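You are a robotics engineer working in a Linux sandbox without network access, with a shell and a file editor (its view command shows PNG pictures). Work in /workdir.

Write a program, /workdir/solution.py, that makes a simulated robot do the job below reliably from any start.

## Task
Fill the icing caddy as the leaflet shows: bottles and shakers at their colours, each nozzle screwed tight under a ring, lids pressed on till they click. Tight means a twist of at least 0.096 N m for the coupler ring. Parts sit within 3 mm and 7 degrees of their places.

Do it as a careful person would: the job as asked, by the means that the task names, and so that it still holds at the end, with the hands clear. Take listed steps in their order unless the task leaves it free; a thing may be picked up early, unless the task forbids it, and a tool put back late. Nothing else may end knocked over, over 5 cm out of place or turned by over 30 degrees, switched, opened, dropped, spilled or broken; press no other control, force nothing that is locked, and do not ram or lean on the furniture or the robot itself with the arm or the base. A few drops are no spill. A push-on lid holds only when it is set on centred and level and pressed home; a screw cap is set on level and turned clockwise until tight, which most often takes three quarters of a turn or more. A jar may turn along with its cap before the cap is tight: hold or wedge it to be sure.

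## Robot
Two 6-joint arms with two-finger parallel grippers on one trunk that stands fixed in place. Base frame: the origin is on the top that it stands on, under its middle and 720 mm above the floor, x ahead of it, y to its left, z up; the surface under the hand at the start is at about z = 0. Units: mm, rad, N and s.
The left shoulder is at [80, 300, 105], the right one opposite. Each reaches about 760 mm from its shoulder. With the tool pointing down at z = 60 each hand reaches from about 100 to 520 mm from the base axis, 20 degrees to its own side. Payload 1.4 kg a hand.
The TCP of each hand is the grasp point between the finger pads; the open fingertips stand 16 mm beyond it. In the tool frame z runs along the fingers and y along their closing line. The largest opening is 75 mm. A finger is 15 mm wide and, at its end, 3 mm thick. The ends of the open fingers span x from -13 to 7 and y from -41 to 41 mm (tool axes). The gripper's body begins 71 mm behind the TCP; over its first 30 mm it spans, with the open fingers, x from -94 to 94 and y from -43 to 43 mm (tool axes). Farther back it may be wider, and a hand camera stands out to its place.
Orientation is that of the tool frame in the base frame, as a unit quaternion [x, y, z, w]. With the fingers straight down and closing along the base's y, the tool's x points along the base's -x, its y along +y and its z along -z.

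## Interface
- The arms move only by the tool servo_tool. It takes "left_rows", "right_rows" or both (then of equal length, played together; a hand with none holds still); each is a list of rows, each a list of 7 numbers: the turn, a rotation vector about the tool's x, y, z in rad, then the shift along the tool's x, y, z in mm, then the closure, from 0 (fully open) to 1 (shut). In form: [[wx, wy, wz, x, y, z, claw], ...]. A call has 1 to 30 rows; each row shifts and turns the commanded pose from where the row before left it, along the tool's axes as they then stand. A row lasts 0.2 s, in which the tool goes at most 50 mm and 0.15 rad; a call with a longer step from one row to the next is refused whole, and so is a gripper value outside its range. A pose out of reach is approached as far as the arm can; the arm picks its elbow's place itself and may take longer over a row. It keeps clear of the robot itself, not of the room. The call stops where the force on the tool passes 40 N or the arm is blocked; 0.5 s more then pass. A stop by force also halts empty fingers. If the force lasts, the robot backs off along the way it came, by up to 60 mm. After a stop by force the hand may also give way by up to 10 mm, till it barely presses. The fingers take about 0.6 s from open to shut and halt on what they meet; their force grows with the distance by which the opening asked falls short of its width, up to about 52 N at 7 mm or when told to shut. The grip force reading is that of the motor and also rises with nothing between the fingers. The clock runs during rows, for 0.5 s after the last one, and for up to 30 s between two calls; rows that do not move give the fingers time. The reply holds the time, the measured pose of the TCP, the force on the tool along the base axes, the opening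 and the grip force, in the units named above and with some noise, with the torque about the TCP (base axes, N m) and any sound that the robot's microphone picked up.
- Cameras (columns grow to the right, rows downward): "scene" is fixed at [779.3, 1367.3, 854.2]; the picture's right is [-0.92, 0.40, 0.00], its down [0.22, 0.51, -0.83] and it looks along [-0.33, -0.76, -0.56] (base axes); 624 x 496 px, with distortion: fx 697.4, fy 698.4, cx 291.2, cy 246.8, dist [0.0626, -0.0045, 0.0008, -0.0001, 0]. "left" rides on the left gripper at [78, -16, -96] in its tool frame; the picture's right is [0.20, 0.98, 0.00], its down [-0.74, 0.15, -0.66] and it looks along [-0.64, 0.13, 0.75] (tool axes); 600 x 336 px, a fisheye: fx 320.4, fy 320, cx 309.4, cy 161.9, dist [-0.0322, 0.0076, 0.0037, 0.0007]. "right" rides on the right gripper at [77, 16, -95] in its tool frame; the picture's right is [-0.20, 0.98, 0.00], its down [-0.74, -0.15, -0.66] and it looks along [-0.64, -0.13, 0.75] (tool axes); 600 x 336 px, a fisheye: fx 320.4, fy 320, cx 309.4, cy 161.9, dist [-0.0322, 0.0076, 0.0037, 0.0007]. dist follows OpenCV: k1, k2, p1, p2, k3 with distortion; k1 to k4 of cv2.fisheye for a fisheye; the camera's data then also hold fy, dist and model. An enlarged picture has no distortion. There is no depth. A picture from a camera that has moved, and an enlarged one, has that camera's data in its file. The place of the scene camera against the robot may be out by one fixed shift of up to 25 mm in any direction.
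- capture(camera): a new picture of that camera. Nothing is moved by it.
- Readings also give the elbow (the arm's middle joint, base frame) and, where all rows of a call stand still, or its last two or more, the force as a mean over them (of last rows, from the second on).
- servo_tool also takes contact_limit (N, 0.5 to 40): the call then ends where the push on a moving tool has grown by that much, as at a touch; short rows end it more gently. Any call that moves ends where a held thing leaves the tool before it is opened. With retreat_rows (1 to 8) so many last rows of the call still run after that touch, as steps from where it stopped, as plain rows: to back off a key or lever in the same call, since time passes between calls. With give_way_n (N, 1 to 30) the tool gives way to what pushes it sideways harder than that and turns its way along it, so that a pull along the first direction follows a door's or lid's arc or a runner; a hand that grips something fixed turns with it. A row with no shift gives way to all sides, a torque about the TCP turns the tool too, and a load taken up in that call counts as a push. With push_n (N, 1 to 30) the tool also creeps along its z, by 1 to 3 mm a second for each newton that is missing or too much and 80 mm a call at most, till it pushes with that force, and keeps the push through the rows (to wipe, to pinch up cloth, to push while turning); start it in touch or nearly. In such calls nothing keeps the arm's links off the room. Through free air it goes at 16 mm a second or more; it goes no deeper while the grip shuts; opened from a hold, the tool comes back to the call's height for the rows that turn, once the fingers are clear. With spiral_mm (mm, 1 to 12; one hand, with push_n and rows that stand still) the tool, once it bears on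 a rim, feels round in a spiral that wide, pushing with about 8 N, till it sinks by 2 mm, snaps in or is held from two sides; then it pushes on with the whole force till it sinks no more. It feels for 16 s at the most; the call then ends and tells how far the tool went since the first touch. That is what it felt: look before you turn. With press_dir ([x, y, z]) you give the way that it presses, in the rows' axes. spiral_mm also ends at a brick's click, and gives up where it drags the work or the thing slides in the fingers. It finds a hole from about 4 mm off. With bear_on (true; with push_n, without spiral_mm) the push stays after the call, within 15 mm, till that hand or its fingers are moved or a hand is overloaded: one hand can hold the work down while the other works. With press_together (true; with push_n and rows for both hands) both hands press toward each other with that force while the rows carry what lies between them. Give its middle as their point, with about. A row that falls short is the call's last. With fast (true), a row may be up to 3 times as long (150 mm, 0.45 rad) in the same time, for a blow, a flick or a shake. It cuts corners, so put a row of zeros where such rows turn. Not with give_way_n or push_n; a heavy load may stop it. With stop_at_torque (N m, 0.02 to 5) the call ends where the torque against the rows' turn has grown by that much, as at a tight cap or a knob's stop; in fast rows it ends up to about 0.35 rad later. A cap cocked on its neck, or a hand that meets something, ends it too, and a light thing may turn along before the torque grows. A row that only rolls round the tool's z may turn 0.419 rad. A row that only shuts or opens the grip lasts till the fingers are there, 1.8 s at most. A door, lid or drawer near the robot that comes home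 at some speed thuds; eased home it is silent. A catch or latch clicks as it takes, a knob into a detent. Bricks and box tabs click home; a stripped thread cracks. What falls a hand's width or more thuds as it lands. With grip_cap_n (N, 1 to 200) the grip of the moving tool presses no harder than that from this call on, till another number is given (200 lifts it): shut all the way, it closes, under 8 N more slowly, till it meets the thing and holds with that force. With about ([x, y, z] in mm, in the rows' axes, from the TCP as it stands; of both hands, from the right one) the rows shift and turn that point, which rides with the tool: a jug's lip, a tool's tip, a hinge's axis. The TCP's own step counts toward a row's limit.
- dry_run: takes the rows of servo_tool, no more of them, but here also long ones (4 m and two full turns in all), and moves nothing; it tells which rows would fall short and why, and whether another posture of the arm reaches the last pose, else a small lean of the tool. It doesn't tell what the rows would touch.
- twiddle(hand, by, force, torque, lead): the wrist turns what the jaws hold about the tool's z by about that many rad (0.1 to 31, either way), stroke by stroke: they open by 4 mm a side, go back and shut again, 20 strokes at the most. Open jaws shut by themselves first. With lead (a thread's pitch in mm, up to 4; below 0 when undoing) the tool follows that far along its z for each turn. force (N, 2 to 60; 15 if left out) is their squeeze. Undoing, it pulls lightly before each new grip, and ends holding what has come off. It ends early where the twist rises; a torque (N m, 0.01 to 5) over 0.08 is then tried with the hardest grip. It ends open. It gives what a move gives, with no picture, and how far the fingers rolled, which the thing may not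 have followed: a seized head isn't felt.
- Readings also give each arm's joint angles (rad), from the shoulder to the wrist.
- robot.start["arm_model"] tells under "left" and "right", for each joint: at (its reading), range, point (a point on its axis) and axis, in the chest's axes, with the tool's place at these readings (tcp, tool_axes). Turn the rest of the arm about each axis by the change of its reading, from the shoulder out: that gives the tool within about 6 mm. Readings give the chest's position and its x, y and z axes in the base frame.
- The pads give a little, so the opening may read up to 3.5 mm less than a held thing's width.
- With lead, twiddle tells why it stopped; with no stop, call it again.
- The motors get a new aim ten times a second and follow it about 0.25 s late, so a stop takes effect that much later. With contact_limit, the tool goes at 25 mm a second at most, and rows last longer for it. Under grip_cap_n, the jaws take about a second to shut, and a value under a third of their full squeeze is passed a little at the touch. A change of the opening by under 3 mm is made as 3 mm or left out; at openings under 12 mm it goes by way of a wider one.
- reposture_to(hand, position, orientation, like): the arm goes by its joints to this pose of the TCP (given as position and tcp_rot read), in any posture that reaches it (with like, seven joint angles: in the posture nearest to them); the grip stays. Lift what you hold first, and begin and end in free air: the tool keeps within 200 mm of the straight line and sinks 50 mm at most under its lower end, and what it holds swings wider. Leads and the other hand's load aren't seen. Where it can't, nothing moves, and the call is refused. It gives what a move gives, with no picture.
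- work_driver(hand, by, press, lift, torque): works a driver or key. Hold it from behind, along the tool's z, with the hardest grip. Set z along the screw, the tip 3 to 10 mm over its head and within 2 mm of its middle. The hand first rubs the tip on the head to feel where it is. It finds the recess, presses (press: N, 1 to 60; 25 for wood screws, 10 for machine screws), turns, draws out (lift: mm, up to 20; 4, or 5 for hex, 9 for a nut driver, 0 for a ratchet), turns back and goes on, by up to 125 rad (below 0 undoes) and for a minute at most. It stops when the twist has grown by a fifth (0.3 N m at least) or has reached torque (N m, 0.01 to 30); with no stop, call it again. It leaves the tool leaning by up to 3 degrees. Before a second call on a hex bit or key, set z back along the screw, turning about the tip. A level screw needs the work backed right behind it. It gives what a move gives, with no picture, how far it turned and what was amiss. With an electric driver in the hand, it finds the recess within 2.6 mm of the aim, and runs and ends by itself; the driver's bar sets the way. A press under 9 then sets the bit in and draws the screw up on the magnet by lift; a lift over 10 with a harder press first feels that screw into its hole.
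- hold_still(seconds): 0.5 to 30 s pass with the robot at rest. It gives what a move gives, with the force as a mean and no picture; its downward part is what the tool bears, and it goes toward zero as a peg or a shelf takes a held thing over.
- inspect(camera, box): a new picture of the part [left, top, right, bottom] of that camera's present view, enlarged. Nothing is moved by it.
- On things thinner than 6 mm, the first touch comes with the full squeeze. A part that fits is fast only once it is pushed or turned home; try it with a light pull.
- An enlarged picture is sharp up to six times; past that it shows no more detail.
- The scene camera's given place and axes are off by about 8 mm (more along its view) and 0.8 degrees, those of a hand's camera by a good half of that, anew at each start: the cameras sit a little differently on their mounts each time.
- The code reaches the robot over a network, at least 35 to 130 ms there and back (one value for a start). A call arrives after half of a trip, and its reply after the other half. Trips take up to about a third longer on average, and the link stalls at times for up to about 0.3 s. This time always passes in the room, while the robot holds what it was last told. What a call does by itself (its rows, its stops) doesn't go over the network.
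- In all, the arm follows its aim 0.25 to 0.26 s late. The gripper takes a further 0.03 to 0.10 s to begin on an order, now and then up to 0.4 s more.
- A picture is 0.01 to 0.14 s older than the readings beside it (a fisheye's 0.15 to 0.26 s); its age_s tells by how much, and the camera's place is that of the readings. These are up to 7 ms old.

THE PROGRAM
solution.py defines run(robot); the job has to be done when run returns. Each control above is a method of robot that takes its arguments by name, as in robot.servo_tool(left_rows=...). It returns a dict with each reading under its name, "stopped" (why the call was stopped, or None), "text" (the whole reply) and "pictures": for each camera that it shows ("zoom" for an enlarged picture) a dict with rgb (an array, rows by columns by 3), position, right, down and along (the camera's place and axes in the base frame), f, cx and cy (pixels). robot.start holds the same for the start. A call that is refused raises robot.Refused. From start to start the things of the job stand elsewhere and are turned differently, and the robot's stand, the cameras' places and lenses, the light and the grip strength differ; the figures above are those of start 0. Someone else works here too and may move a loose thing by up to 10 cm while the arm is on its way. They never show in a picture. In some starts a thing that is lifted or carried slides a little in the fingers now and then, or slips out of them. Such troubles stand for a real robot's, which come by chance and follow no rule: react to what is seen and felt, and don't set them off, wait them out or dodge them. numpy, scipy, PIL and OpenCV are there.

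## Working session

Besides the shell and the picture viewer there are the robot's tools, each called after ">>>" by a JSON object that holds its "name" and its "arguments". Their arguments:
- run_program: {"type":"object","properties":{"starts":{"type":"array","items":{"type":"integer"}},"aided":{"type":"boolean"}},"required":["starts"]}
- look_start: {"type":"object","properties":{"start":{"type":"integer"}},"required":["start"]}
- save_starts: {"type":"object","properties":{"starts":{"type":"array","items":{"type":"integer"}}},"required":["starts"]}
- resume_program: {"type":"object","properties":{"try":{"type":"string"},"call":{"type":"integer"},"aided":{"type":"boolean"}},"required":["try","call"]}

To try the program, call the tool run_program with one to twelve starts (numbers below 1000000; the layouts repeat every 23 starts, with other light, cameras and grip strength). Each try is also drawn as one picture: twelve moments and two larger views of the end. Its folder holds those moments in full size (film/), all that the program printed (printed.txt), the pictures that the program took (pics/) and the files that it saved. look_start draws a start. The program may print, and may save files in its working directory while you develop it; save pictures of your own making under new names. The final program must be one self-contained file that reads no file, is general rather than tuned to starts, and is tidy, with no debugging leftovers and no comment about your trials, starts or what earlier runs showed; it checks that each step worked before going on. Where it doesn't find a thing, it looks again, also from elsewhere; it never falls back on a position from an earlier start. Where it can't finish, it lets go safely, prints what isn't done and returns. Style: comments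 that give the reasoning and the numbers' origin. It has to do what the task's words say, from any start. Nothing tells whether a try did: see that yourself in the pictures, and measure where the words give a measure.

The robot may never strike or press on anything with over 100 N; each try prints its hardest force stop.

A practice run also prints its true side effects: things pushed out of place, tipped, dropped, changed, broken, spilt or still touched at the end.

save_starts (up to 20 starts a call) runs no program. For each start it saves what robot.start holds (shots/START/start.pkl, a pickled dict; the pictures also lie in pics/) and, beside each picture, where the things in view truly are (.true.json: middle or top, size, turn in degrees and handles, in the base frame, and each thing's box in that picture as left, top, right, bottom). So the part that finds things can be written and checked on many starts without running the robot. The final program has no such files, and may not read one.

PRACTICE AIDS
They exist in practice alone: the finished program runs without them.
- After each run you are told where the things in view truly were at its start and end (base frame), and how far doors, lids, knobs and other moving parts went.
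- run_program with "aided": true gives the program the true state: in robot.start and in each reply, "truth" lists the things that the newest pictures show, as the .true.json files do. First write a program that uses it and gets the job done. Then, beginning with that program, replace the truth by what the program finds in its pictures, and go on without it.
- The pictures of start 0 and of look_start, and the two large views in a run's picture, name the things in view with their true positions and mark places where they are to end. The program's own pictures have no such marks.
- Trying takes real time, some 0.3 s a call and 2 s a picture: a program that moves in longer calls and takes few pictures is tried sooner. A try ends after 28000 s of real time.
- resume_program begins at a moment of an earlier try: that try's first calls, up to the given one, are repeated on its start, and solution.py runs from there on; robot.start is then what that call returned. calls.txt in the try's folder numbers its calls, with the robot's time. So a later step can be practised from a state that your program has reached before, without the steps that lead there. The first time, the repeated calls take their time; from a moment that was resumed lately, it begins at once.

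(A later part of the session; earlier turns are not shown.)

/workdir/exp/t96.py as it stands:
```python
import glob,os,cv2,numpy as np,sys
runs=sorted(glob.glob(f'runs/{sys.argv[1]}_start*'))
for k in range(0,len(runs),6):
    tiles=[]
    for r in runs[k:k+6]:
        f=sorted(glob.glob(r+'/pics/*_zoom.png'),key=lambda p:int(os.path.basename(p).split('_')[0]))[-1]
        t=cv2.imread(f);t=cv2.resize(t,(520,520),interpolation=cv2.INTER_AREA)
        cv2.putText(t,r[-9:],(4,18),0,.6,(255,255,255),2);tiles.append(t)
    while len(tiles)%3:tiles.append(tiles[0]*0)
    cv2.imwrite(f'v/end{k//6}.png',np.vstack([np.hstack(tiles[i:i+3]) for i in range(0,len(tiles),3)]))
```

```bash
cd /workdir && sed -n 1520,1880p solution.py
```

```text
        caddy = self.world.caddy
        view = View(self.picture(apply(caddy.local, CADDY.border[0]), 0.03))
        if self.refit(view, caddy):
            T = self.world.relative(caddy, self.world.camera)[0]
            patches = [self.tints(view, T, rectangle(at, (10, 2.5), 3)[0], [caddy])
                       for at in (*CADDY.labels, [32.5, -15, CADDY.height])]
            if all(tints is not None for tints in patches):
                colours = unit([np.median(tints, 0) for tints in patches])
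                self.labels, self.white = colours[:7], colours[7]
        return self.labels is not None

    def plausible(self, kind, tints):
        """Bottles and shakers have a label's colour, rings are as white as the caddy, lids teal."""
        if tints is None:
            return False
        colour = unit(np.median(tints, 0))
        if kind in (BOTTLES, SHAKERS):
            labels = self.labels[:4] if kind is BOTTLES else self.labels[4:]
            return norm(labels - colour).min() < 0.27
        red, green, _ = colour / self.white
        return {RINGS: norm(colour - self.white) < 0.13, LIDS: green > 1.15 * red,
                NOZZLES: green < 1.15 * red}[kind]

    def vacant(self, points):
        """Whether loose parts could lie at these points of the table."""
        world = self.world
        on_mat, on_caddy = (apply(inverse(thing.local), points) for thing in (world.mat, world.caddy))
        plan, base = points[..., :2], world.chain.base[:2]
        return ((self.room.behind(points) > 0) & (MAT.distance(on_mat) < 300)
                & (norm(plan - base) < 800) & (norm(plan) > 45)
                & (box_distance(np.abs(plan) - np.abs(base), PLATE.half[:2]) > 0)
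                & (box_distance(on_caddy[..., :2], CADDY.half[:2]) > 0))

    def in_sight(self, points):
        """Whether neither a thing nor the robot stands between the camera and these points."""
        world = self.world
        camera = world.pose(world.camera)
        sights = np.linspace(camera[:3, 3], points, 20)
        shoulder, elbow, *_ = world.chain.links(world.arm.q)
        gaps = [segment_distance(sights, a, b).min(0) - radius
                for a, b, radius in [*self.room.rods, (shoulder, elbow, 40)]]
        return (np.min(gaps, 0) > 0) & ~world.cover([world.mat])(apply(inverse(camera), points))

    def seek_leaflet(self, view):
        """Vote on where the leaflet's blank foot is. Beside the caddy's white, wood has at most
        0.75 as much blue to its red, and paper at least 0.85."""
        world = self.world
        strip = apply(world.mat.local,
                      [[(x, 170 + 0.53 * z, z) for z in (15, 25, 35)] for x in Room.ALONG])
        pixels = view.pixel(apply(inverse(world.pose(world.camera)), strip))
        seen = view.holds(pixels).all(1) & self.in_sight(strip[:, 1])
        red, _, blue = (np.median(view.sample(view.rgb, pixels), 1) / self.white).T
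        self.room.paper += seen * np.sign(blue - 0.8 * red)

    def marks(self, view):
        """Points over the table round which edges run every way, the plainest first. Parts come
        to 0.065 and more on this measure, the grain of wood and of the picture to 0.04."""
        maps, camera = view.edge_maps(0), self.world.pose(self.world.camera)
        busy = np.min([cv2.GaussianBlur(a + b, (0, 0), 9) for a, b in zip(maps[::2], maps[1::2])], 0)
        rows, columns = np.nonzero((busy == cv2.dilate(busy, disc(12))) & (busy > 0.05))
        pixels = np.c_[columns, rows][np.argsort(-busy[rows, columns])]
        return [view.meets(camera, pixel, 20) for pixel in pixels]

    def unexplained(self, mark):
        """Whether a mark is in the open, and not on or at the edge of something known."""
        sight = np.linspace(self.world.pose(self.world.camera)[:3, 3], mark, 40)
        return (self.vacant(mark) and self.in_sight(circle(4, mark, 6)[0]).all()
                and self.room.free(mark - UP * 12) > 3 and self.room.behind(sight).min() > -5)

    def identify(self, picture, mark, tilts, least):
        """Add the part that lies at a mark, if it scores over least; give its score and middle.
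        tilts tells in how many ways each kind may have fallen."""
        world, coarse = self.world, View(picture, 0.45)
        camera = world.pose(world.camera)
        at, guesses = apply(inverse(camera), mark), []
        for kind in KINDS:
            size = int(1.7 * kind.shape.size * coarse.f[0] / at[2])
            for rests in [kind.standing] + kind.fallen[:tilts[kind]]:
                best = scan(coarse, camera, kind.shape, rests, 2 + size // 100,
                            [coarse.pixel(at)], size)
                guesses += [(merit, kind, T) for merit, T in best[:2] if merit > 0.12]
        guesses.sort(key=lambda guess: -guess[0])
        return self.adopt(View(picture),
                          [(kind, *world.resting(kind, T, 2)) for _, kind, T in guesses[:7]], least)

    def adopt(self, view, guesses, least):
        """Fit guesses, each a kind, a pose and its covariance. The one that accounts for the most
        edge is added if it scores over least. Gives its score and middle."""
        world, found = self.world, []
        camera = world.pose(world.camera)
        for kind, T, doubt in guesses:
            middle = apply(T, UP * kind.shape.height / 2)
            if (self.room.free(middle) < 3
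                    or any(norm(middle - world.middle(t)) < 18 for t in world.loose())):
                continue
            fit = Fit(view, kind.shape, inverse(camera) @ T,
                      in_axes(doubt + spread(0.5, 0, 0, 3), camera[:3, :3].T), world.cover([]), 2)
            tints = self.tints(view, fit.pose, kind.paint, [])
            if fit.score > self.FAINT and fit.shown > 0.55 and self.plausible(kind, tints):
                edge = (fit.score - self.FAINT) * len(fit.outline(fit.pose)[0]) ** 0.5
                found.append((edge, kind, T, doubt, fit, tints))
        if not found:
            return 0.0, None
        _, kind, T, doubt, fit, tints = max(found, key=lambda f: f[0])
        if fit.score > least:
            thing = world.add(kind.shape, T, doubt + spread(0, 0, 20, 0))
            thing.kind, thing.unlike = kind, [self.unlike(tints)]
            world.accept(thing, fit)
        return fit.score, apply(camera @ fit.pose, UP * kind.shape.height / 2)

    def survey(self, point, tilts):
        """From where the arm is, check on what is known round a point and seek what is not.
        Gives the view, and the marks that need a closer look."""
        world, view = self.world, View(self.picture([point], 0.6))
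        self.refit(view, world.caddy)
        self.refit(view, world.mat, 0.1)
        self.seek_leaflet(view)
        for thing in world.loose():
            if self.refit(view, thing, 0.7) is False and self.look(thing) == [False]:
                world.things.remove(thing)
        tried, doubtful, picture, centre = [], [], None, None
        for mark in self.marks(view):
            if self.unexplained(mark) and all(norm(mark - other) > 18 for other in tried):
                if picture is None or norm(mark - centre) > 30:
                    picture, centre = self.picture(circle(80, mark, 8)[0], 0), mark
                score, middle = self.identify(picture, mark, tilts, self.SURE)
                if score <= self.SURE:
                    tried.append(mark)
                    doubtful.append((score, middle))
        return view, [middle for score, middle in sorted(doubtful, key=lambda d: -d[0]) if score]

    def examine(self, mark, tilts):
        """Go close to a mark and add the part that lies there, if any. While that is in doubt it
        is looked at from other sides: of a nozzle that lies, only the dark mouth shows plainly."""
        for turn in (0, 1, 3, 5):
            if self.room.free(mark) > 3 and self.pilot.lookout(mark, 210, turn):
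                view = View(self.picture(circle(110, mark, 8)[0], 0), 0.6)
                for thing in self.world.loose():
                    self.refit(view, thing, 0.7)
                score, _ = self.identify(self.picture(circle(70, mark, 8)[0], 0), mark, tilts, self.SEEN)
                if not 0 < score <= self.SEEN:
                    return

    def seek_on_caddy(self, kind, near):
        """Seek a dropped part that lies on the caddy or leans on it, beginning at the end near a
        point. The edges of all that is known are blotted out, as the pockets look like parts."""
        world = self.world
        rests = [shifted(T, UP * CADDY.height) for T in sum(kind.fallen, kind.standing)]
        rests += [shifted(laid(kind.shape, tilt, turn), UP * 8)
                  for tilt in (15, 35, 55, 75, 115, 140) for turn in range(0, 360, 20)]
        ends = apply(world.caddy.local, [[x, 0, CADDY.height] for x in (-75, 75)])
        for turn, end in itertools.product((0, 4), ends[np.argsort(norm(ends - near))]):
            if len(world.all(kind)) < kind.count and self.pilot.lookout(end, 290, turn):
                picture = self.picture([end], 0.5)
                fine, coarse = View(picture), View(picture, 0.45)
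                self.look(world.caddy, *world.loose(), view=fine)
                for thing in world.things:
                    coarse.blot(coarse.outline(thing.shape, world.relative(thing, world.camera)[0])[1])
                tiles = itertools.product(*(range(n // 8, n, n // 4) for n in coarse.size))
                best = scan(coarse, world.pose(world.camera), kind.shape, rests, 3,
                            tiles, coarse.size[0] // 4)
                score, _ = self.adopt(
                    fine, [(kind, T, spread(7, 10, 3, 6)) for _, T in best], self.SEEN)
                if score > self.SEEN and not self.confirm(world.things[-1]):
                    world.things.pop()

    def find_leaflet(self):
        """Look at those stretches of the mat's back edge that no survey has shown."""
        for x in (-220, 220, 0):
            point = apply(self.world.mat.local, [x, 180, 20])
            if (np.mean(self.room.paper[np.abs(Room.ALONG - x) < 110] != 0) < 0.6
                    and self.pilot.lookout(point, 380)):
                view = View(self.picture([point], 0.6))
                self.look(self.world.caddy, view=view)
                self.seek_leaflet(view)

    def confirm(self, thing):
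        """Whether a thing is still there: it is, unless two closer looks from aside miss it."""
        missed = 0
        for turn in (1, 3, 5):
            if missed < 2 and self.pilot.lookout(self.world.middle(thing), 220, turn):
                seen = self.look(thing.parent or self.world.caddy, thing)[1]
                if seen:
                    return True
                missed += seen is False
        return missed < 2

    def search(self, kinds, near=None):
        """Look the table over till all parts of these kinds are known, beginning near a point
        or else on the mat. What a first round misses is sought from nearer and from aside."""
        world = self.world
        spots = apply(world.mat.local, list(itertools.product(
            range(-600, 601, 40), range(-420, 301, 40), [10])))
        far, caddy_round = MAT.distance(apply(inverse(world.mat.local), spots)), None
        if near is not None:
            far = norm(spots - near)
            # What was dropped over the caddy is sought there first, else after a round on the table.
            caddy_round = int(CADDY.distance(apply(inverse(world.caddy.local), near)) > 40)
        close = norm(spots[:, None] - spots) < 140  # what one picture is sure to cover

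        def complete():
            return all(len(world.all(kind)) >= kind.count for kind in kinds)

        for again in range(3):
            if again == caddy_round:
                self.seek_on_caddy(kinds[0], near)
            # Rings, lids and bottles stand unless they were dropped; the others may lie anyway.
            tilts = {kind: 2 if kind in kinds and (again or near is not None) else
                     int(kind in (NOZZLES, SHAKERS)) for kind in KINDS}
            unseen, examined = np.exp(-np.maximum(far, 0) / 100), []
            for _ in range(14):
                if complete():
                    return
                vacant = self.vacant(spots)
                best = (vacant * (close @ (vacant * unseen))).argmax()
                turn = self.random.uniform(0, 2 * np.pi) if again else 0
                if self.pilot.lookout(spots[best], 300 if again else 380, turn):
                    view, doubtful = self.survey(spots[best], tilts)
                    pixels = view.pixel(apply(inverse(world.pose(world.camera)), spots))
                    unseen[view.holds(pixels, 35) & self.in_sight(spots) & self.vacant(spots)] = 0
                    for mark in doubtful:
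                        if not complete() and all(norm(mark - other) > 25 for other in examined):
                            self.examine(mark, tilts)
                            examined.append(mark)
                unseen[close[best]] *= 0.3


# ---------------------------------------------------------------------------------------------
# How to take a part and where to set it down
# ---------------------------------------------------------------------------------------------
def squared(kind, T):
    """The pose of a round part spun about its axis till its y is level."""
    if kind is BOTTLES or np.sin(lean(T)) < 0.05:
        return T
    return pose(about(2, bearing(T[:3, 2])) @ about(1, lean(T)), T[:3, 3])


class Planner:
    """A part goes straight to its place if one nearly upright grasp suits both ends. If it lies,
    or is too far off for that, it is first set down on the mat, more than once if need be."""

    HALT = 6.0  # what a halt on the mat costs, against the costs of poor grasps

    def __init__(self, pilot):
        self.pilot, self.world, self.room, self.chain = pilot, pilot.world, pilot.room, pilot.chain
        self.failed = []  # tool poses at which taking or placing a part did not work

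    def costs(self, poses, balls, but, rise=0.0, held=False, lift=0.0):
        """How poor each tool pose is: infinite if it, or one so much higher, cannot be had.
        Once a part is held, the tool may lean a little to get there, and the gaps may be nil.
        Poses that would touch the table or the mat are raised, by lift at most."""
        q = self.chain.joints(poses)
        leeway = np.min([self.world.leeway(self.chain.joints(shifted(poses, UP * z)))
                         for z in {0, rise}], 0)
        able = (leeway > 0.035 - 0.1 * held) & (poses[..., 2, 2] < -0.25)
        cost = np.full(able.shape, np.inf)
        if able.any():
            q, tools, leeway = q[able], poses[able], leeway[able]
            below, beside = self.room.gaps(q, balls, but)
            raised = np.clip(1.2 - below, 0, lift)
            poses[able, 2, 3] += raised
            below += raised
            risks = (8 * np.exp(-beside / 4) + 3 * np.exp(-below / 1.5)
                     + 6 * np.exp(self.room.cramp(q) / 10) + raised / 2
                     + 0.1 / np.maximum(leeway, 0.035) + 100 * np.maximum(0.035 - leeway, 0))
            for T in self.failed:
                risks += 10 * np.exp(-(norm(tools[:, :3, 3] - T[:3, 3]) / 30) ** 2
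                                     - 5 * ((tools[:, :3, :3] - T[:3, :3]) ** 2).sum((1, 2)))
            awkward = 4 * (1 + tools[:, 2, 2]) + 6 * tools[:, 2, 1] ** 2 + 0.15 * q[:, 5] ** 2
            cost[able] = np.where(np.minimum(below, beside) > 0.4 - 2 * held, risks + awkward, np.inf)
        return cost

    def grasps(self, thing, T, rise=0.0, held=False):
        """For each band and pitch: the band, and the tool's poses and their costs at every spin,
        were the part at T. A belt that lies may be gripped 2 mm higher than usual, all else 5."""
        rows = []
        for band in thing.kind.bands:
            lift = 0 if held else 5 if lean(T) < 0.7 or band.ends else 2
            tools = squared(thing.kind, T) @ band.tools
            costs = self.costs(tools, self.pilot.balls(band.opening), [thing], rise, held, lift)
            rows += zip(itertools.repeat(band), tools, costs)
        return rows

    def least(self, thing, T, rise=0.0):
        """The cost of the best spin for each band and pitch."""
        return np.array([costs.min() for _, _, costs in self.grasps(thing, T, rise)])

    def halts(self, thing):
        """Poses at which the part could be let go on the mat, each with the one that it comes
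        to rest in. They lie in the open, in easy reach, and near the part."""
        world, kind = self.world, thing.kind
        spots = apply(world.mat.local, list(itertools.product(
            range(-345, 346, 15), range(-105, 76, 15), [MAT.height])))
        free = np.minimum(self.room.free(spots + UP * 8, [thing]), 90)
        out = spots - self.chain.base
        upright = self.chain.joints(
            pose(about(2, bearing(out.T) + np.pi / 2) @ about(1, np.pi), spots + UP * 60))
        cost = (np.abs(norm(out) - 390) / 60 + 5 * (world.leeway(upright) < 0.05)
                - free / 15 + 50 * (free < 35) + norm(spots - world.middle(thing)) / 300)
        leans = [(0, 0)] + [(kind.rights, 0)] * int(lean(world.pose(thing)) > 0.1)
        if lean(world.pose(thing)) > 0.7:
            leans.append((kind.tilts[0],) * 2)
        for _ in range(3):
            spot = spots[cost.argmin()]
            cost += 60 * (norm(spots - spot) < 70)
            outward = bearing(spot - self.chain.base) / DEG
            for (tilt, rest), turn in itertools.product(leans, range(0, 360, 30)):
                if tilt or not turn:
                    poses = [laid(kind.shape, a, outward + turn) for a in (tilt, rest)]
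                    yield [shifted(T, spot - apply(T, UP * kind.shape.height / 2) * [1, 1, 0])
                           for T in poses]

    def as_held(self, thing, near):
        """The held part's pose just over the mat near another pose, with the tool upright."""
        outward = bearing(near[:3, 3] - self.chain.base)
        tool = pose(about(2, outward) @ about(1, np.pi), near[:3, 3])
        lowest = min(apply(tool @ thing.local, thing.shape.skin)[:, 2].min(),
                     tool[2, 3] - Gripper.TIP - 3)
        return shifted(tool, UP * (MAT.height - lowest)) @ thing.local

    def plans(self, thing, place, halting):
        """Every way to take a part: the cost to the end, the band, the tool's pose, the first halt.
        A part of another kind than the place's is only moved out of the way."""
        kind, T = thing.kind, self.world.pose(thing)
        pitches = np.abs(np.concatenate([band.pitches for band in kind.bands]))
        last = np.full(len(pitches), 0.0 if halting else np.inf)
        if kind is place.kind:
            # A lid that is held askew pivots in the fingers when it is pressed.
            upright = pitches < (8 if kind is LIDS else 15) * DEG
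            upright[len(kind.bands[0].pitches):] = False
            last = np.where(upright, self.least(thing, place.seat(self.world), place.entry + 3)
                            + 3 * pitches, np.inf)
        after, stops, stances = last, [None] * len(last), [T]
        if halting:
            halts = list(self.halts(thing))
            put, take = (np.array([self.least(thing, at) for at in poses]) for poses in zip(*halts))
            onward = (take + last).min(1)  # the cost from each halt to the end
            for _ in range(2):
                onward = np.minimum(onward, (take + (put + onward[:, None]).min(0)).min(1) + self.HALT)
            total = put + onward[:, None] + self.HALT
            after, stops = total.min(0), [halts[i][0] for i in total.argmin(0)]
            if 0.1 < lean(T) < 0.7:  # it leans on the mat's edge, and may be gripped as if it stood
                stances.append(shifted(righted(T), 8 * (T[:3, 2] - UP)))
        return [(cost + rest, band, tool, stop) for stance in stances
                for (band, tools, costs), rest, stop in zip(self.grasps(thing, stance), after, stops)
                for tool, cost in zip(tools, costs) if np.isfinite(cost + rest)]

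    def stroke(self, ring, tool):
        """The first and last turn of the longest stroke for which tool(turn) has room. Where
        there is hardly any, the wrist's last stretch of roll is taken, as it needs least reach."""
        turns = np.arange(-36, 36) * 5 * DEG
        tools = np.array([tool(turn) for turn in turns])
        q = self.chain.joints(tools)
        order = np.argsort(np.nan_to_num(q[:, 5], nan=9))
        turns, q = np.unwrap(turns[order]), q[order]
        able = self.world.leeway(q) > 0.05
        balls = self.pilot.balls(ring.kind.bands[0].opening)
        able[able] = self.room.gaps(q[able], balls, [ring, ring.parent])[1] > 5
        runs = [list(run) for room, run in itertools.groupby(range(len(able)), able.__getitem__)
                if room]
        run = max(runs, key=len, default=[])
```

>>> {"name": "run_program", "arguments": {"starts": [1047,1048,1049,1050,1051,1052,1053,1054,1055,1056,1057,1058], "aided": false}}

```text
start 1047: the program ran to its end; ended at 2257 s after 1334 calls; force stops 0; side effects: none; picture: runs/046_start1047/film.png
truly, at the start (base frame, mm): sprinkle shaker middle [585.0, 567.0, 32.0], turned -39.0 degrees; icing bottle middle [534.0, 368.0, 49.0], turned -161.0 degrees; icing nozzle middle [376.0, 363.0, 22.0], turned -158.0 degrees; icing bottle middle [658.0, 339.0, 49.0], turned -135.0 degrees; icing nozzle middle [255.0, 350.0, 16.0], turned 18.0 degrees; icing bottle middle [660.0, 433.0, 49.0], turned 177.0 degrees; icing nozzle middle [235.0, 220.0, 22.0], turned -97.0 degrees; icing bottle middle [718.0, 400.0, 49.0], turned -135.0 degrees; icing nozzle middle [197.0, 129.0, 22.0], turned -54.0 degrees; sprinkle shaker middle [441.0, 625.0, 26.0], turned -22.0 degrees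; sprinkle shaker middle [447.0, 414.0, 32.0], turned 77.0 degrees; coupler ring middle [209.0, 53.0, 14.0], turned -135.0 degrees; coupler ring middle [159.0, 4.0, 14.0], turned -135.0 degrees; coupler ring middle [118.0, 130.0, 11.0], turned -42.0 degrees; coupler ring middle [110.0, 53.0, 14.0], turned -135.0 degrees; shaker lid middle [258.0, 4.0, 13.0], turned -135.0 degrees
truly, at the end (base frame, mm): sprinkle shaker middle [354.0, 163.0, 38.0], turned -54.0 degrees; icing bottle middle [468.0, 186.0, 55.0], turned 133.0 degrees; icing nozzle middle [377.0, 95.0, 106.0], turned 150.0 degrees; icing bottle middle [422.0, 140.0, 55.0], turned 133.0 degrees; icing nozzle middle [423.0, 140.0, 106.0], turned 20.0 degrees; icing bottle middle [377.0, 95.0, 55.0], turned 46.0 degrees; icing nozzle middle [332.0, 49.0, 106.0], turned -150.0 degrees; icing bottle middle [332.0, 49.0, 55.0], turned 133.0 degrees; icing nozzle middle [468.0, 185.0, 106.0], turned -34.0 degrees; sprinkle shaker middle [399.0, 208.0, 38.0], turned -87.0 degrees; sprinkle shaker middle [309.0, 117.0, 38.0], turned 57.0 degrees; coupler ring middle [468.0, 186.0, 88.0], turned -108.0 degrees; coupler ring middle [422.0, 140.0, 88.0], turned -88.0 degrees; coupler ring middle [332.0, 49.0, 88.0], turned 173.0 degrees; coupler ring middle [377.0, 95.0, 88.0], turned -13.0 degrees; shaker lid middle [354.0, 163.0, 63.0], turned -60.0 degrees
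the orange bottle does not go in
The caddy is filled.

start 1048: the program ran to its end; ended at 2097 s after 1225 calls; force stops 0; side effects: none; picture: runs/046_start1048/film.png
truly, at the start (base frame, mm): sprinkle shaker middle [609.0, 624.0, 26.0], turned 117.0 degrees; icing bottle middle [564.0, 416.0, 49.0], turned 180.0 degrees; icing nozzle middle [384.0, 332.0, 22.0], turned -132.0 degrees; icing bottle middle [689.0, 315.0, 49.0], turned -102.0 degrees; icing nozzle middle [261.0, 285.0, 16.0], turned 4.0 degrees; icing bottle middle [642.0, 472.0, 49.0], turned -36.0 degrees; icing nozzle middle [265.0, 209.0, 22.0], turned -135.0 degrees; icing bottle middle [716.0, 431.0, 49.0], turned -76.0 degrees; icing nozzle middle [141.0, 250.0, 16.0], turned 5.0 degrees; sprinkle shaker middle [549.0, 531.0, 32.0], turned 155.0 degrees; sprinkle shaker middle [491.0, 392.0, 32.0], turned 68.0 degrees; coupler ring middle [209.0, 53.0, 14.0], turned -135.0 degrees; coupler ring middle [176.0, 8.0, 14.0], turned -45.0 degrees; coupler ring middle [197.0, 112.0, 14.0], turned 39.0 degrees; coupler ring middle [121.0, 143.0, 11.0], turned -81.0 degrees; shaker lid middle [278.0, 1.0, 13.0], turned -19.0 degrees
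truly, at the end (base frame, mm): sprinkle shaker middle [354.0, 163.0, 38.0], turned 84.0 degrees; icing bottle middle [466.0, 185.0, 55.0], turned 135.0 degrees; icing nozzle middle [467.0, 185.0, 106.0], turned -134.0 degrees; icing bottle middle [422.0, 140.0, 55.0], turned -135.0 degrees; icing nozzle middle [376.0, 95.0, 106.0], turned 12.0 degrees; icing bottle middle [377.0, 95.0, 55.0], turned -136.0 degrees; icing nozzle middle [422.0, 140.0, 106.0], turned -110.0 degrees; icing bottle middle [331.0, 50.0, 55.0], turned 132.0 degrees; icing nozzle middle [331.0, 50.0, 106.0], turned -41.0 degrees; sprinkle shaker middle [399.0, 208.0, 38.0], turned 145.0 degrees; sprinkle shaker middle [309.0, 117.0, 38.0], turned 39.0 degrees; coupler ring middle [422.0, 140.0, 88.0], turned -110.0 degrees; coupler ring middle [466.0, 185.0, 88.0], turned 27.0 degrees; coupler ring middle [377.0, 95.0, 88.0], turned 16.0 degrees; coupler ring middle [331.0, 50.0, 88.0], turned 138.0 degrees; shaker lid middle [354.0, 163.0, 63.0], turned 130.0 degrees
a nozzle slipped out of the fingers
The caddy is filled.

start 1049: the program ran to its end; ended at 1848 s after 1012 calls; force stops 0; side effects: none; picture: runs/046_start1049/film.png
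truly, at the start (base frame, mm): sprinkle shaker middle [548.0, 616.0, 16.0], turned -130.0 degrees; icing bottle middle [597.0, 400.0, 49.0], turned -135.0 degrees; icing nozzle middle [392.0, 305.0, 22.0], turned 158.0 degrees; icing bottle middle [697.0, 300.0, 49.0], turned 11.0 degrees; icing nozzle middle [340.0, 286.0, 22.0], turned 54.0 degrees; icing bottle middle [658.0, 460.0, 49.0], turned -135.0 degrees; icing nozzle middle [137.0, 226.0, 16.0], turned 82.0 degrees; icing bottle middle [684.0, 406.0, 49.0], turned 138.0 degrees; icing nozzle middle [145.0, 202.0, 8.0], turned 38.0 degrees; sprinkle shaker middle [533.0, 513.0, 32.0], turned -134.0 degrees; sprinkle shaker middle [475.0, 356.0, 32.0], turned -79.0 degrees; coupler ring middle [209.0, 53.0, 14.0], turned -135.0 degrees; coupler ring middle [133.0, -11.0, 14.0], turned 68.0 degrees; coupler ring middle [182.0, 105.0, 14.0], turned -30.0 degrees; coupler ring middle [60.0, 148.0, 8.0], turned 47.0 degrees; shaker lid middle [258.0, 4.0, 13.0], turned -135.0 degrees
truly, at the end (base frame, mm): sprinkle shaker middle [353.0, 163.0, 38.0], turned 139.0 degrees; icing bottle middle [467.0, 185.0, 55.0], turned 135.0 degrees; icing nozzle middle [421.0, 139.0, 106.0], turned 83.0 degrees; icing bottle middle [421.0, 140.0, 55.0], turned 43.0 degrees; icing nozzle middle [468.0, 185.0, 106.0], turned 24.0 degrees; icing bottle middle [376.0, 94.0, 55.0], turned 133.0 degrees; icing nozzle middle [376.0, 94.0, 106.0], turned -58.0 degrees; icing bottle middle [331.0, 49.0, 55.0], turned 133.0 degrees; icing nozzle middle [331.0, 49.0, 106.0], turned 174.0 degrees; sprinkle shaker middle [398.0, 208.0, 38.0], turned 4.0 degrees; sprinkle shaker middle [308.0, 117.0, 38.0], turned -23.0 degrees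; coupler ring middle [467.0, 185.0, 88.0], turned -105.0 degrees; coupler ring middle [376.0, 95.0, 88.0], turned 44.0 degrees; coupler ring middle [421.0, 140.0, 88.0], turned 21.0 degrees; coupler ring middle [331.0, 49.0, 88.0], turned 104.0 degrees; shaker lid middle [353.0, 163.0, 63.0], turned -5.0 degrees
The caddy is filled.

start 1050: the program ran to its end; ended at 1613 s after 885 calls; force stops 0; side effects: none; picture: runs/046_start1050/film.png
truly, at the start (base frame, mm): sprinkle shaker middle [530.0, 579.0, 32.0], turned -98.0 degrees; icing bottle middle [512.0, 419.0, 49.0], turned 4.0 degrees; icing nozzle middle [365.0, 383.0, 22.0], turned -105.0 degrees; icing bottle middle [622.0, 375.0, 49.0], turned -135.0 degrees; icing nozzle middle [248.0, 282.0, 22.0], turned -107.0 degrees; icing bottle middle [554.0, 508.0, 49.0], turned -135.0 degrees; icing nozzle middle [230.0, 244.0, 22.0], turned -135.0 degrees; icing bottle middle [682.0, 435.0, 49.0], turned -135.0 degrees; icing nozzle middle [177.0, 226.0, 22.0], turned 171.0 degrees; sprinkle shaker middle [453.0, 619.0, 26.0], turned 165.0 degrees; sprinkle shaker middle [324.0, 498.0, 26.0], turned 178.0 degrees; coupler ring middle [171.0, 69.0, 14.0], turned -35.0 degrees; coupler ring middle [118.0, 16.0, 14.0], turned 95.0 degrees; coupler ring middle [136.0, 168.0, 14.0], turned 11.0 degrees; coupler ring middle [101.0, 86.0, 14.0], turned -55.0 degrees; shaker lid middle [235.0, 13.0, 13.0], turned -60.0 degrees
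truly, at the end (base frame, mm): sprinkle shaker middle [318.0, 198.0, 38.0], turned 42.0 degrees; icing bottle middle [432.0, 220.0, 55.0], turned -46.0 degrees; icing nozzle middle [432.0, 220.0, 106.0], turned -130.0 degrees; icing bottle middle [386.0, 175.0, 55.0], turned -135.0 degrees; icing nozzle middle [386.0, 174.0, 106.0], turned 153.0 degrees; icing bottle middle [341.0, 130.0, 55.0], turned 133.0 degrees; icing nozzle middle [340.0, 130.0, 106.0], turned 168.0 degrees; icing bottle middle [295.0, 85.0, 55.0], turned 133.0 degrees; icing nozzle middle [295.0, 84.0, 106.0], turned 117.0 degrees; sprinkle shaker middle [363.0, 243.0, 38.0], turned 109.0 degrees; sprinkle shaker middle [272.0, 152.0, 38.0], turned -176.0 degrees; coupler ring middle [432.0, 220.0, 88.0], turned 15.0 degrees; coupler ring middle [386.0, 175.0, 88.0], turned 166.0 degrees; coupler ring middle [341.0, 130.0, 88.0], turned 78.0 degrees; coupler ring middle [295.0, 85.0, 88.0], turned 10.0 degrees; shaker lid middle [363.0, 243.0, 63.0], turned 40.0 degrees
The caddy is filled.

start 1051: the program ran to its end; ended at 1924 s after 1112 calls; force stops 0; side effects: none; picture: runs/046_start1051/film.png
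truly, at the start (base frame, mm): sprinkle shaker middle [615.0, 651.0, 32.0], turned -86.0 degrees; icing bottle middle [525.0, 433.0, 49.0], turned -108.0 degrees; icing nozzle middle [294.0, 428.0, 16.0], turned 123.0 degrees; icing bottle middle [720.0, 382.0, 49.0], turned -129.0 degrees; icing nozzle middle [302.0, 330.0, 22.0], turned -132.0 degrees; icing bottle middle [651.0, 567.0, 49.0], turned 150.0 degrees; icing nozzle middle [253.0, 313.0, 22.0], turned 34.0 degrees; icing bottle middle [700.0, 471.0, 49.0], turned 55.0 degrees; icing nozzle middle [264.0, 247.0, 22.0], turned -91.0 degrees; sprinkle shaker middle [569.0, 562.0, 32.0], turned -135.0 degrees; sprinkle shaker middle [449.0, 463.0, 32.0], turned 162.0 degrees; coupler ring middle [209.0, 124.0, 14.0], turned -135.0 degrees; coupler ring middle [159.0, 74.0, 14.0], turned -135.0 degrees; coupler ring middle [139.0, 198.0, 14.0], turned -167.0 degrees; coupler ring middle [110.0, 124.0, 14.0], turned -135.0 degrees; shaker lid middle [284.0, 54.0, 13.0], turned -23.0 degrees
truly, at the end (base frame, mm): sprinkle shaker middle [354.0, 233.0, 38.0], turned -70.0 degrees; icing bottle middle [466.0, 256.0, 55.0], turned -135.0 degrees; icing nozzle middle [466.0, 256.0, 106.0], turned 87.0 degrees; icing bottle middle [421.0, 210.0, 55.0], turned 133.0 degrees; icing nozzle middle [421.0, 210.0, 106.0], turned -163.0 degrees; icing bottle middle [376.0, 165.0, 55.0], turned 44.0 degrees; icing nozzle middle [376.0, 164.0, 106.0], turned 38.0 degrees; icing bottle middle [331.0, 120.0, 55.0], turned -46.0 degrees; icing nozzle middle [331.0, 119.0, 106.0], turned -171.0 degrees; sprinkle shaker middle [399.0, 278.0, 38.0], turned -134.0 degrees; sprinkle shaker middle [308.0, 188.0, 38.0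], turned 61.0 degrees; coupler ring middle [466.0, 256.0, 88.0], turned -48.0 degrees; coupler ring middle [421.0, 210.0, 88.0], turned -78.0 degrees; coupler ring middle [376.0, 165.0, 88.0], turned 74.0 degrees; coupler ring middle [331.0, 120.0, 88.0], turned 93.0 degrees; shaker lid middle [354.0, 233.0, 63.0], turned 115.0 degrees
The caddy is filled.

start 1052: the program ran to its end; ended at 1787 s after 1012 calls; force stops 0; side effects: none; picture: runs/046_start1052/film.png
truly, at the start (base frame, mm): sprinkle shaker middle [580.0, 577.0, 32.0], turned 125.0 degrees; icing bottle middle [517.0, 361.0, 49.0], turned 126.0 degrees; icing nozzle middle [391.0, 406.0, 19.0], turned -171.0 degrees; icing bottle middle [658.0, 339.0, 49.0], turned -135.0 degrees; icing nozzle middle [219.0, 348.0, 16.0], turned -173.0 degrees; icing bottle middle [665.0, 502.0, 49.0], turned -97.0 degrees; icing nozzle middle [148.0, 270.0, 16.0], turned 48.0 degrees; icing bottle middle [716.0, 437.0, 49.0], turned 21.0 degrees; icing nozzle middle [239.0, 223.0, 22.0], turned -54.0 degrees; sprinkle shaker middle [558.0, 524.0, 32.0], turned 118.0 degrees; sprinkle shaker middle [473.0, 456.0, 32.0], turned 25.0 degrees; coupler ring middle [209.0, 53.0, 14.0], turned -135.0 degrees; coupler ring middle [159.0, 4.0, 14.0], turned -135.0 degrees; coupler ring middle [185.0, 204.0, 11.0], turned 22.0 degrees; coupler ring middle [117.0, 80.0, 14.0], turned 93.0 degrees; shaker lid middle [258.0, 19.0, 13.0], turned 16.0 degrees
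truly, at the end (base frame, mm): sprinkle shaker middle [353.0, 162.0, 38.0], turned 140.0 degrees; icing bottle middle [467.0, 184.0, 55.0], turned 45.0 degrees; icing nozzle middle [421.0, 140.0, 106.0], turned -151.0 degrees; icing bottle middle [421.0, 140.0, 55.0], turned 45.0 degrees; icing nozzle middle [467.0, 184.0, 106.0], turned -152.0 degrees; icing bottle middle [376.0, 95.0, 55.0], turned 133.0 degrees; icing nozzle middle [331.0, 49.0, 106.0], turned -115.0 degrees; icing bottle middle [331.0, 49.0, 55.0], turned -137.0 degrees; icing nozzle middle [376.0, 95.0, 106.0], turned -109.0 degrees; sprinkle shaker middle [399.0, 207.0, 38.0], turned -67.0 degrees; sprinkle shaker middle [308.0, 117.0, 38.0], turned 133.0 degrees; coupler ring middle [421.0, 140.0, 88.0], turned -115.0 degrees; coupler ring middle [467.0, 184.0, 88.0], turned -76.0 degrees; coupler ring middle [331.0, 49.0, 88.0], turned -38.0 degrees; coupler ring middle [376.0, 95.0, 88.0], turned -140.0 degrees; shaker lid middle [353.0, 162.0, 63.0], turned 180.0 degrees
The caddy is filled.

start 1053: the program ran to its end; ended at 2059 s after 1132 calls; force stops 0; side effects: none; picture: runs/046_start1053/film.png
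truly, at the start (base frame, mm): sprinkle shaker middle [575.0, 642.0, 16.0], turned -134.0 degrees; icing bottle middle [593.0, 435.0, 49.0], turned 86.0 degrees; icing nozzle middle [395.0, 423.0, 16.0], turned 133.0 degrees; icing bottle middle [717.0, 380.0, 49.0], turned 108.0 degrees; icing nozzle middle [354.0, 323.0, 22.0], turned 146.0 degrees; icing bottle middle [717.0, 528.0, 49.0], turned 88.0 degrees; icing nozzle middle [278.0, 346.0, 16.0], turned 17.0 degrees; icing bottle middle [758.0, 462.0, 49.0], turned 177.0 degrees; icing nozzle middle [231.0, 284.0, 8.0], turned -142.0 degrees; sprinkle shaker middle [638.0, 520.0, 32.0], turned 59.0 degrees; sprinkle shaker middle [510.0, 412.0, 32.0], turned -69.0 degrees; coupler ring middle [244.0, 88.0, 14.0], turned -135.0 degrees; coupler ring middle [193.0, 22.0, 14.0], turned 90.0 degrees; coupler ring middle [192.0, 207.0, 11.0], turned 12.0 degrees; coupler ring middle [168.0, 107.0, 14.0], turned -25.0 degrees; shaker lid middle [313.0, 21.0, 13.0], turned 137.0 degrees
truly, at the end (base frame, mm): sprinkle shaker middle [388.0, 198.0, 38.0], turned 78.0 degrees; icing bottle middle [502.0, 221.0, 55.0], turned 45.0 degrees; icing nozzle middle [411.0, 130.0, 106.0], turned 150.0 degrees; icing bottle middle [457.0, 175.0, 55.0], turned 46.0 degrees; icing nozzle middle [502.0, 221.0, 106.0], turned 147.0 degrees; icing bottle middle [411.0, 130.0, 55.0], turned -137.0 degrees; icing nozzle middle [457.0, 175.0, 106.0], turned 16.0 degrees; icing bottle middle [366.0, 85.0, 55.0], turned 132.0 degrees; icing nozzle middle [366.0, 85.0, 106.0], turned -74.0 degrees; sprinkle shaker middle [434.0, 243.0, 38.0], turned 76.0 degrees; sprinkle shaker middle [344.0, 152.0, 38.0], turned -90.0 degrees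; coupler ring middle [457.0, 175.0, 88.0], turned -112.0 degrees; coupler ring middle [502.0, 221.0, 88.0], turned 143.0 degrees; coupler ring middle [366.0, 85.0, 88.0], turned -45.0 degrees; coupler ring middle [411.0, 130.0, 88.0], turned 18.0 degrees; shaker lid middle [388.0, 198.0, 63.0], turned -80.0 degrees
The caddy is filled.

start 1054: the program ran to its end; ended at 1427 s after 770 calls; force stops 0; side effects: none; picture: runs/046_start1054/film.png
truly, at the start (base frame, mm): sprinkle shaker middle [89.0, 14.0, 26.0], turned -99.0 degrees; icing bottle middle [261.0, -188.0, 49.0], turned -172.0 degrees; icing nozzle middle [170.0, -327.0, 22.0], turned 179.0 degrees; icing bottle middle [405.0, -134.0, 49.0], turned -117.0 degrees; icing nozzle middle [139.0, -405.0, 19.0], turned -49.0 degrees; icing bottle middle [207.0, -119.0, 49.0], turned -51.0 degrees; icing nozzle middle [151.0, -538.0, 22.0], turned -54.0 degrees; icing bottle middle [352.0, -43.0, 49.0], turned 6.0 degrees; icing nozzle middle [170.0, -589.0, 22.0], turned 44.0 degrees; sprinkle shaker middle [9.0, -99.0, 26.0], turned 122.0 degrees; sprinkle shaker middle [165.0, -214.0, 32.0], turned 135.0 degrees; coupler ring middle [269.0, -672.0, 14.0], turned -105.0 degrees; coupler ring middle [260.0, -735.0, 14.0], turned -90.0 degrees; coupler ring middle [19.0, -693.0, 8.0], turned 26.0 degrees; coupler ring middle [205.0, -756.0, 14.0], turned 157.0 degrees; shaker lid middle [330.0, -665.0, 13.0], turned -90.0 degrees
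truly, at the end (base frame, mm): sprinkle shaker middle [285.0, -484.0, 38.0], turned 111.0 degrees; icing bottle middle [349.0, -389.0, 55.0], turned 178.0 degrees; icing nozzle middle [349.0, -517.0, 106.0], turned 117.0 degrees; icing bottle middle [349.0, -454.0, 55.0], turned 179.0 degrees; icing nozzle middle [349.0, -581.0, 106.0], turned 164.0 degrees; icing bottle middle [349.0, -517.0, 55.0], turned -92.0 degrees; icing nozzle middle [348.0, -454.0, 106.0], turned -14.0 degrees; icing bottle middle [349.0, -581.0, 55.0], turned -92.0 degrees; icing nozzle middle [349.0, -389.0, 106.0], turned 100.0 degrees; sprinkle shaker middle [284.0, -420.0, 38.0], turned -167.0 degrees; sprinkle shaker middle [285.0, -548.0, 38.0], turned 46.0 degrees; coupler ring middle [349.0, -454.0, 88.0], turned -133.0 degrees; coupler ring middle [349.0, -517.0, 88.0], turned -117.0 degrees; coupler ring middle [349.0, -389.0, 88.0], turned 90.0 degrees; coupler ring middle [349.0, -581.0, 88.0], turned 111.0 degrees; shaker lid middle [284.0, -420.0, 63.0], turned -65.0 degrees
The caddy is filled.

start 1055: the program ran to its end; ended at 31 s after 15 calls; force stops 0; side effects: none; picture: runs/046_start1055/film.png
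truly, at the start (base frame, mm): sprinkle shaker middle [776.0, 185.0, 26.0], turned -135.0 degrees; icing bottle middle [689.0, -18.0, 49.0], turned 102.0 degrees; icing nozzle middle [487.0, 189.0, 16.0], turned 23.0 degrees; icing bottle middle [705.0, -125.0, 49.0], turned 180.0 degrees; icing bottle middle [788.0, -28.0, 49.0], turned -114.0 degrees; icing nozzle middle [336.0, 165.0, 16.0], turned 128.0 degrees; icing bottle middle [780.0, -109.0, 49.0], turned -105.0 degrees; icing nozzle middle [214.0, 188.0, 16.0], turned 31.0 degrees; sprinkle shaker middle [774.0, 82.0, 32.0], turned -87.0 degrees; sprinkle shaker middle [618.0, 268.0, 26.0], turned 38.0 degrees; coupler ring middle [185.0, -10.0, 14.0], turned -180.0 degrees; coupler ring middle [115.0, -10.0, 14.0], turned -180.0 degrees; coupler ring middle [135.0, 110.0, 11.0], turned -4.0 degrees; coupler ring middle [115.0, 60.0, 14.0], turned -180.0 degrees; shaker lid middle [185.0, -80.0, 13.0], turned -180.0 degrees; shaker lid middle [110.0, -98.0, 13.0], turned 28.0 degrees
truly, at the end (base frame, mm): sprinkle shaker middle [776.0, 185.0, 26.0], turned -135.0 degrees; icing bottle middle [689.0, -18.0, 49.0], turned 102.0 degrees; icing nozzle middle [487.0, 189.0, 16.0], turned 23.0 degrees; icing bottle middle [705.0, -125.0, 49.0], turned 180.0 degrees; icing bottle middle [788.0, -28.0, 49.0], turned -114.0 degrees; icing nozzle middle [336.0, 165.0, 16.0], turned 128.0 degrees; icing bottle middle [780.0, -109.0, 49.0], turned -105.0 degrees; icing nozzle middle [214.0, 188.0, 16.0], turned 31.0 degrees; sprinkle shaker middle [774.0, 82.0, 32.0], turned -87.0 degrees; sprinkle shaker middle [618.0, 268.0, 26.0], turned 38.0 degrees; coupler ring middle [185.0, -10.0, 14.0], turned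 -180.0 degrees; coupler ring middle [115.0, -10.0, 14.0], turned -180.0 degrees; coupler ring middle [135.0, 110.0, 11.0], turned -4.0 degrees; coupler ring middle [115.0, 60.0, 14.0], turned -180.0 degrees; shaker lid middle [185.0, -80.0, 13.0], turned -180.0 degrees; shaker lid middle [110.0, -98.0, 13.0], turned 28.0 degrees
the caddy is not to be seen
Not done: pink bottle, blue bottle, green bottle, orange bottle, nozzle of the pink bottle, nozzle of the blue bottle, nozzle of the green bottle, nozzle of the orange bottle, ring of the pink bottle, ring of the blue bottle, ring of the green bottle, ring of the orange bottle, red shaker, purple shaker, brown shaker, lid of the red shaker, lid of the purple shaker, lid of the brown shaker

start 1056: the program ran to its end; ended at 1585 s after 840 calls; force stops 0; side effects: none; picture: runs/046_start1056/film.png
truly, at the start (base frame, mm): sprinkle shaker middle [419.0, 682.0, 26.0], turned 13.0 degrees; icing bottle middle [515.0, 426.0, 49.0], turned -14.0 degrees; icing nozzle middle [383.0, 377.0, 22.0], turned -145.0 degrees; icing bottle middle [658.0, 410.0, 49.0], turned -135.0 degrees; icing nozzle middle [330.0, 334.0, 22.0], turned 68.0 degrees; icing bottle middle [657.0, 530.0, 49.0], turned -135.0 degrees; icing nozzle middle [180.0, 297.0, 8.0], turned -126.0 degrees; icing bottle middle [692.0, 464.0, 49.0], turned -114.0 degrees; icing nozzle middle [233.0, 216.0, 22.0], turned -35.0 degrees; sprinkle shaker middle [579.0, 569.0, 32.0], turned 62.0 degrees; sprinkle shaker middle [479.0, 507.0, 32.0], turned 118.0 degrees; coupler ring middle [209.0, 124.0, 14.0], turned -135.0 degrees; coupler ring middle [159.0, 74.0, 14.0], turned -135.0 degrees; coupler ring middle [194.0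, 366.0, 8.0], turned -147.0 degrees; coupler ring middle [110.0, 124.0, 14.0], turned -135.0 degrees; shaker lid middle [252.0, 83.0, 13.0], turned -17.0 degrees
truly, at the end (base frame, mm): sprinkle shaker middle [353.0, 233.0, 38.0], turned -103.0 degrees; icing bottle middle [467.0, 255.0, 55.0], turned -45.0 degrees; icing nozzle middle [421.0, 210.0, 106.0], turned 105.0 degrees; icing bottle middle [421.0, 210.0, 55.0], turned -136.0 degrees; icing nozzle middle [468.0, 255.0, 106.0], turned 30.0 degrees; icing bottle middle [376.0, 165.0, 55.0], turned -137.0 degrees; icing nozzle middle [330.0, 119.0, 106.0], turned -48.0 degrees; icing bottle middle [330.0, 119.0, 55.0], turned -135.0 degrees; icing nozzle middle [376.0, 165.0, 106.0], turned -85.0 degrees; sprinkle shaker middle [398.0, 279.0, 38.0], turned 83.0 degrees; sprinkle shaker middle [307.0, 187.0, 38.0], turned -128.0 degrees; coupler ring middle [467.0, 255.0, 88.0], turned -95.0 degrees; coupler ring middle [421.0, 210.0, 88.0], turned -21.0 degrees; coupler ring middle [376.0, 165.0, 88.0], turned 160.0 degrees; coupler ring middle [330.0, 119.0, 88.0], turned 109.0 degrees; shaker lid middle [398.0, 279.0, 63.0], turned 117.0 degrees
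The caddy is filled.

start 1057: the program ran to its end; ended at 1853 s after 1000 calls; force stops 0; side effects: none; picture: runs/046_start1057/film.png
truly, at the start (base frame, mm): sprinkle shaker middle [663.0, 535.0, 32.0], turned 23.0 degrees; icing bottle middle [512.0, 349.0, 49.0], turned 103.0 degrees; icing nozzle middle [437.0, 311.0, 22.0], turned 180.0 degrees; icing bottle middle [658.0, 339.0, 49.0], turned -135.0 degrees; icing nozzle middle [199.0, 327.0, 16.0], turned -150.0 degrees; icing bottle middle [662.0, 426.0, 49.0], turned 55.0 degrees; icing nozzle middle [200.0, 253.0, 8.0], turned 6.0 degrees; icing bottle middle [718.0, 400.0, 49.0], turned -135.0 degrees; icing nozzle middle [169.0, 252.0, 16.0], turned -103.0 degrees; sprinkle shaker middle [562.0, 483.0, 32.0], turned -57.0 degrees; sprinkle shaker middle [274.0, 520.0, 26.0], turned -121.0 degrees; coupler ring middle [229.0, 49.0, 14.0], turned -96.0 degrees; coupler ring middle [148.0, -8.0, 14.0], turned -104.0 degrees; coupler ring middle [196.0, 141.0, 14.0], turned 52.0 degrees; coupler ring middle [66.0, 90.0, 11.0], turned 136.0 degrees; shaker lid middle [258.0, 4.0, 13.0], turned -135.0 degrees
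truly, at the end (base frame, mm): sprinkle shaker middle [354.0, 163.0, 38.0], turned 53.0 degrees; icing bottle middle [467.0, 184.0, 55.0], turned 44.0 degrees; icing nozzle middle [467.0, 185.0, 106.0], turned 124.0 degrees; icing bottle middle [421.0, 140.0, 55.0], turned 134.0 degrees; icing nozzle middle [421.0, 140.0, 106.0], turned 126.0 degrees; icing bottle middle [376.0, 94.0, 55.0], turned -47.0 degrees; icing nozzle middle [330.0, 49.0, 106.0], turned -59.0 degrees; icing bottle middle [331.0, 49.0, 55.0], turned 134.0 degrees; icing nozzle middle [376.0, 94.0, 106.0], turned -153.0 degrees; sprinkle shaker middle [398.0, 207.0, 38.0], turned 123.0 degrees; sprinkle shaker middle [307.0, 118.0, 38.0], turned -124.0 degrees; coupler ring middle [421.0, 140.0, 88.0], turned -32.0 degrees; coupler ring middle [376.0, 94.0, 88.0], turned -83.0 degrees; coupler ring middle [467.0, 184.0, 88.0], turned 114.0 degrees; coupler ring middle [331.0, 49.0, 88.0], turned -174.0 degrees; shaker lid middle [354.0, 163.0, 63.0], turned 0.0 degrees
The caddy is filled.

start 1058: the program ran to its end; ended at 1722 s after 933 calls; force stops 0; side effects: none; picture: runs/046_start1058/film.png
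truly, at the start (base frame, mm): sprinkle shaker middle [423.0, 673.0, 26.0], turned 99.0 degrees; icing bottle middle [587.0, 429.0, 49.0], turned -18.0 degrees; icing nozzle middle [267.0, 379.0, 16.0], turned 74.0 degrees; icing bottle middle [658.0, 339.0, 49.0], turned -135.0 degrees; icing nozzle middle [160.0, 235.0, 16.0], turned 90.0 degrees; icing bottle middle [634.0, 520.0, 49.0], turned 33.0 degrees; icing nozzle middle [270.0, 233.0, 22.0], turned 160.0 degrees; icing bottle middle [718.0, 400.0, 49.0], turned -135.0 degrees; icing nozzle middle [194.0, 252.0, 8.0], turned -135.0 degrees; sprinkle shaker middle [556.0, 485.0, 32.0], turned 55.0 degrees; sprinkle shaker middle [411.0, 409.0, 32.0], turned -151.0 degrees; coupler ring middle [209.0, 53.0, 14.0], turned -135.0 degrees; coupler ring middle [159.0, 4.0, 14.0], turned -135.0 degrees; coupler ring middle [139.0, 110.0, 14.0], turned 178.0 degrees; coupler ring middle [97.0, 43.0, 14.0], turned -42.0 degrees; shaker lid middle [258.0, 4.0, 13.0], turned -135.0 degrees
truly, at the end (base frame, mm): sprinkle shaker middle [354.0, 162.0, 38.0], turned -137.0 degrees; icing bottle middle [466.0, 185.0, 55.0], turned -46.0 degrees; icing nozzle middle [467.0, 184.0, 106.0], turned 53.0 degrees; icing bottle middle [421.0, 140.0, 55.0], turned -138.0 degrees; icing nozzle middle [376.0, 94.0, 106.0], turned -44.0 degrees; icing bottle middle [376.0, 94.0, 55.0], turned -47.0 degrees; icing nozzle middle [421.0, 140.0, 106.0], turned -174.0 degrees; icing bottle middle [330.0, 49.0, 55.0], turned 134.0 degrees; icing nozzle middle [331.0, 49.0, 106.0], turned 12.0 degrees; sprinkle shaker middle [398.0, 208.0, 38.0], turned -5.0 degrees; sprinkle shaker middle [307.0, 117.0, 38.0], turned -125.0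 degrees; coupler ring middle [466.0, 185.0, 88.0], turned -107.0 degrees; coupler ring middle [421.0, 140.0, 88.0], turned -118.0 degrees; coupler ring middle [376.0, 94.0, 88.0], turned 68.0 degrees; coupler ring middle [330.0, 49.0, 88.0], turned 179.0 degrees; shaker lid middle [354.0, 162.0, 63.0], turned 0.0 degrees
The caddy is filled.
```

```bash
cd /workdir && python3 exp/t96.py 046 && cmp solution.py runs/046_start1058/solution.py && cmp solution.py runs/045_start1035/solution.py && echo same
```

```text
same
```

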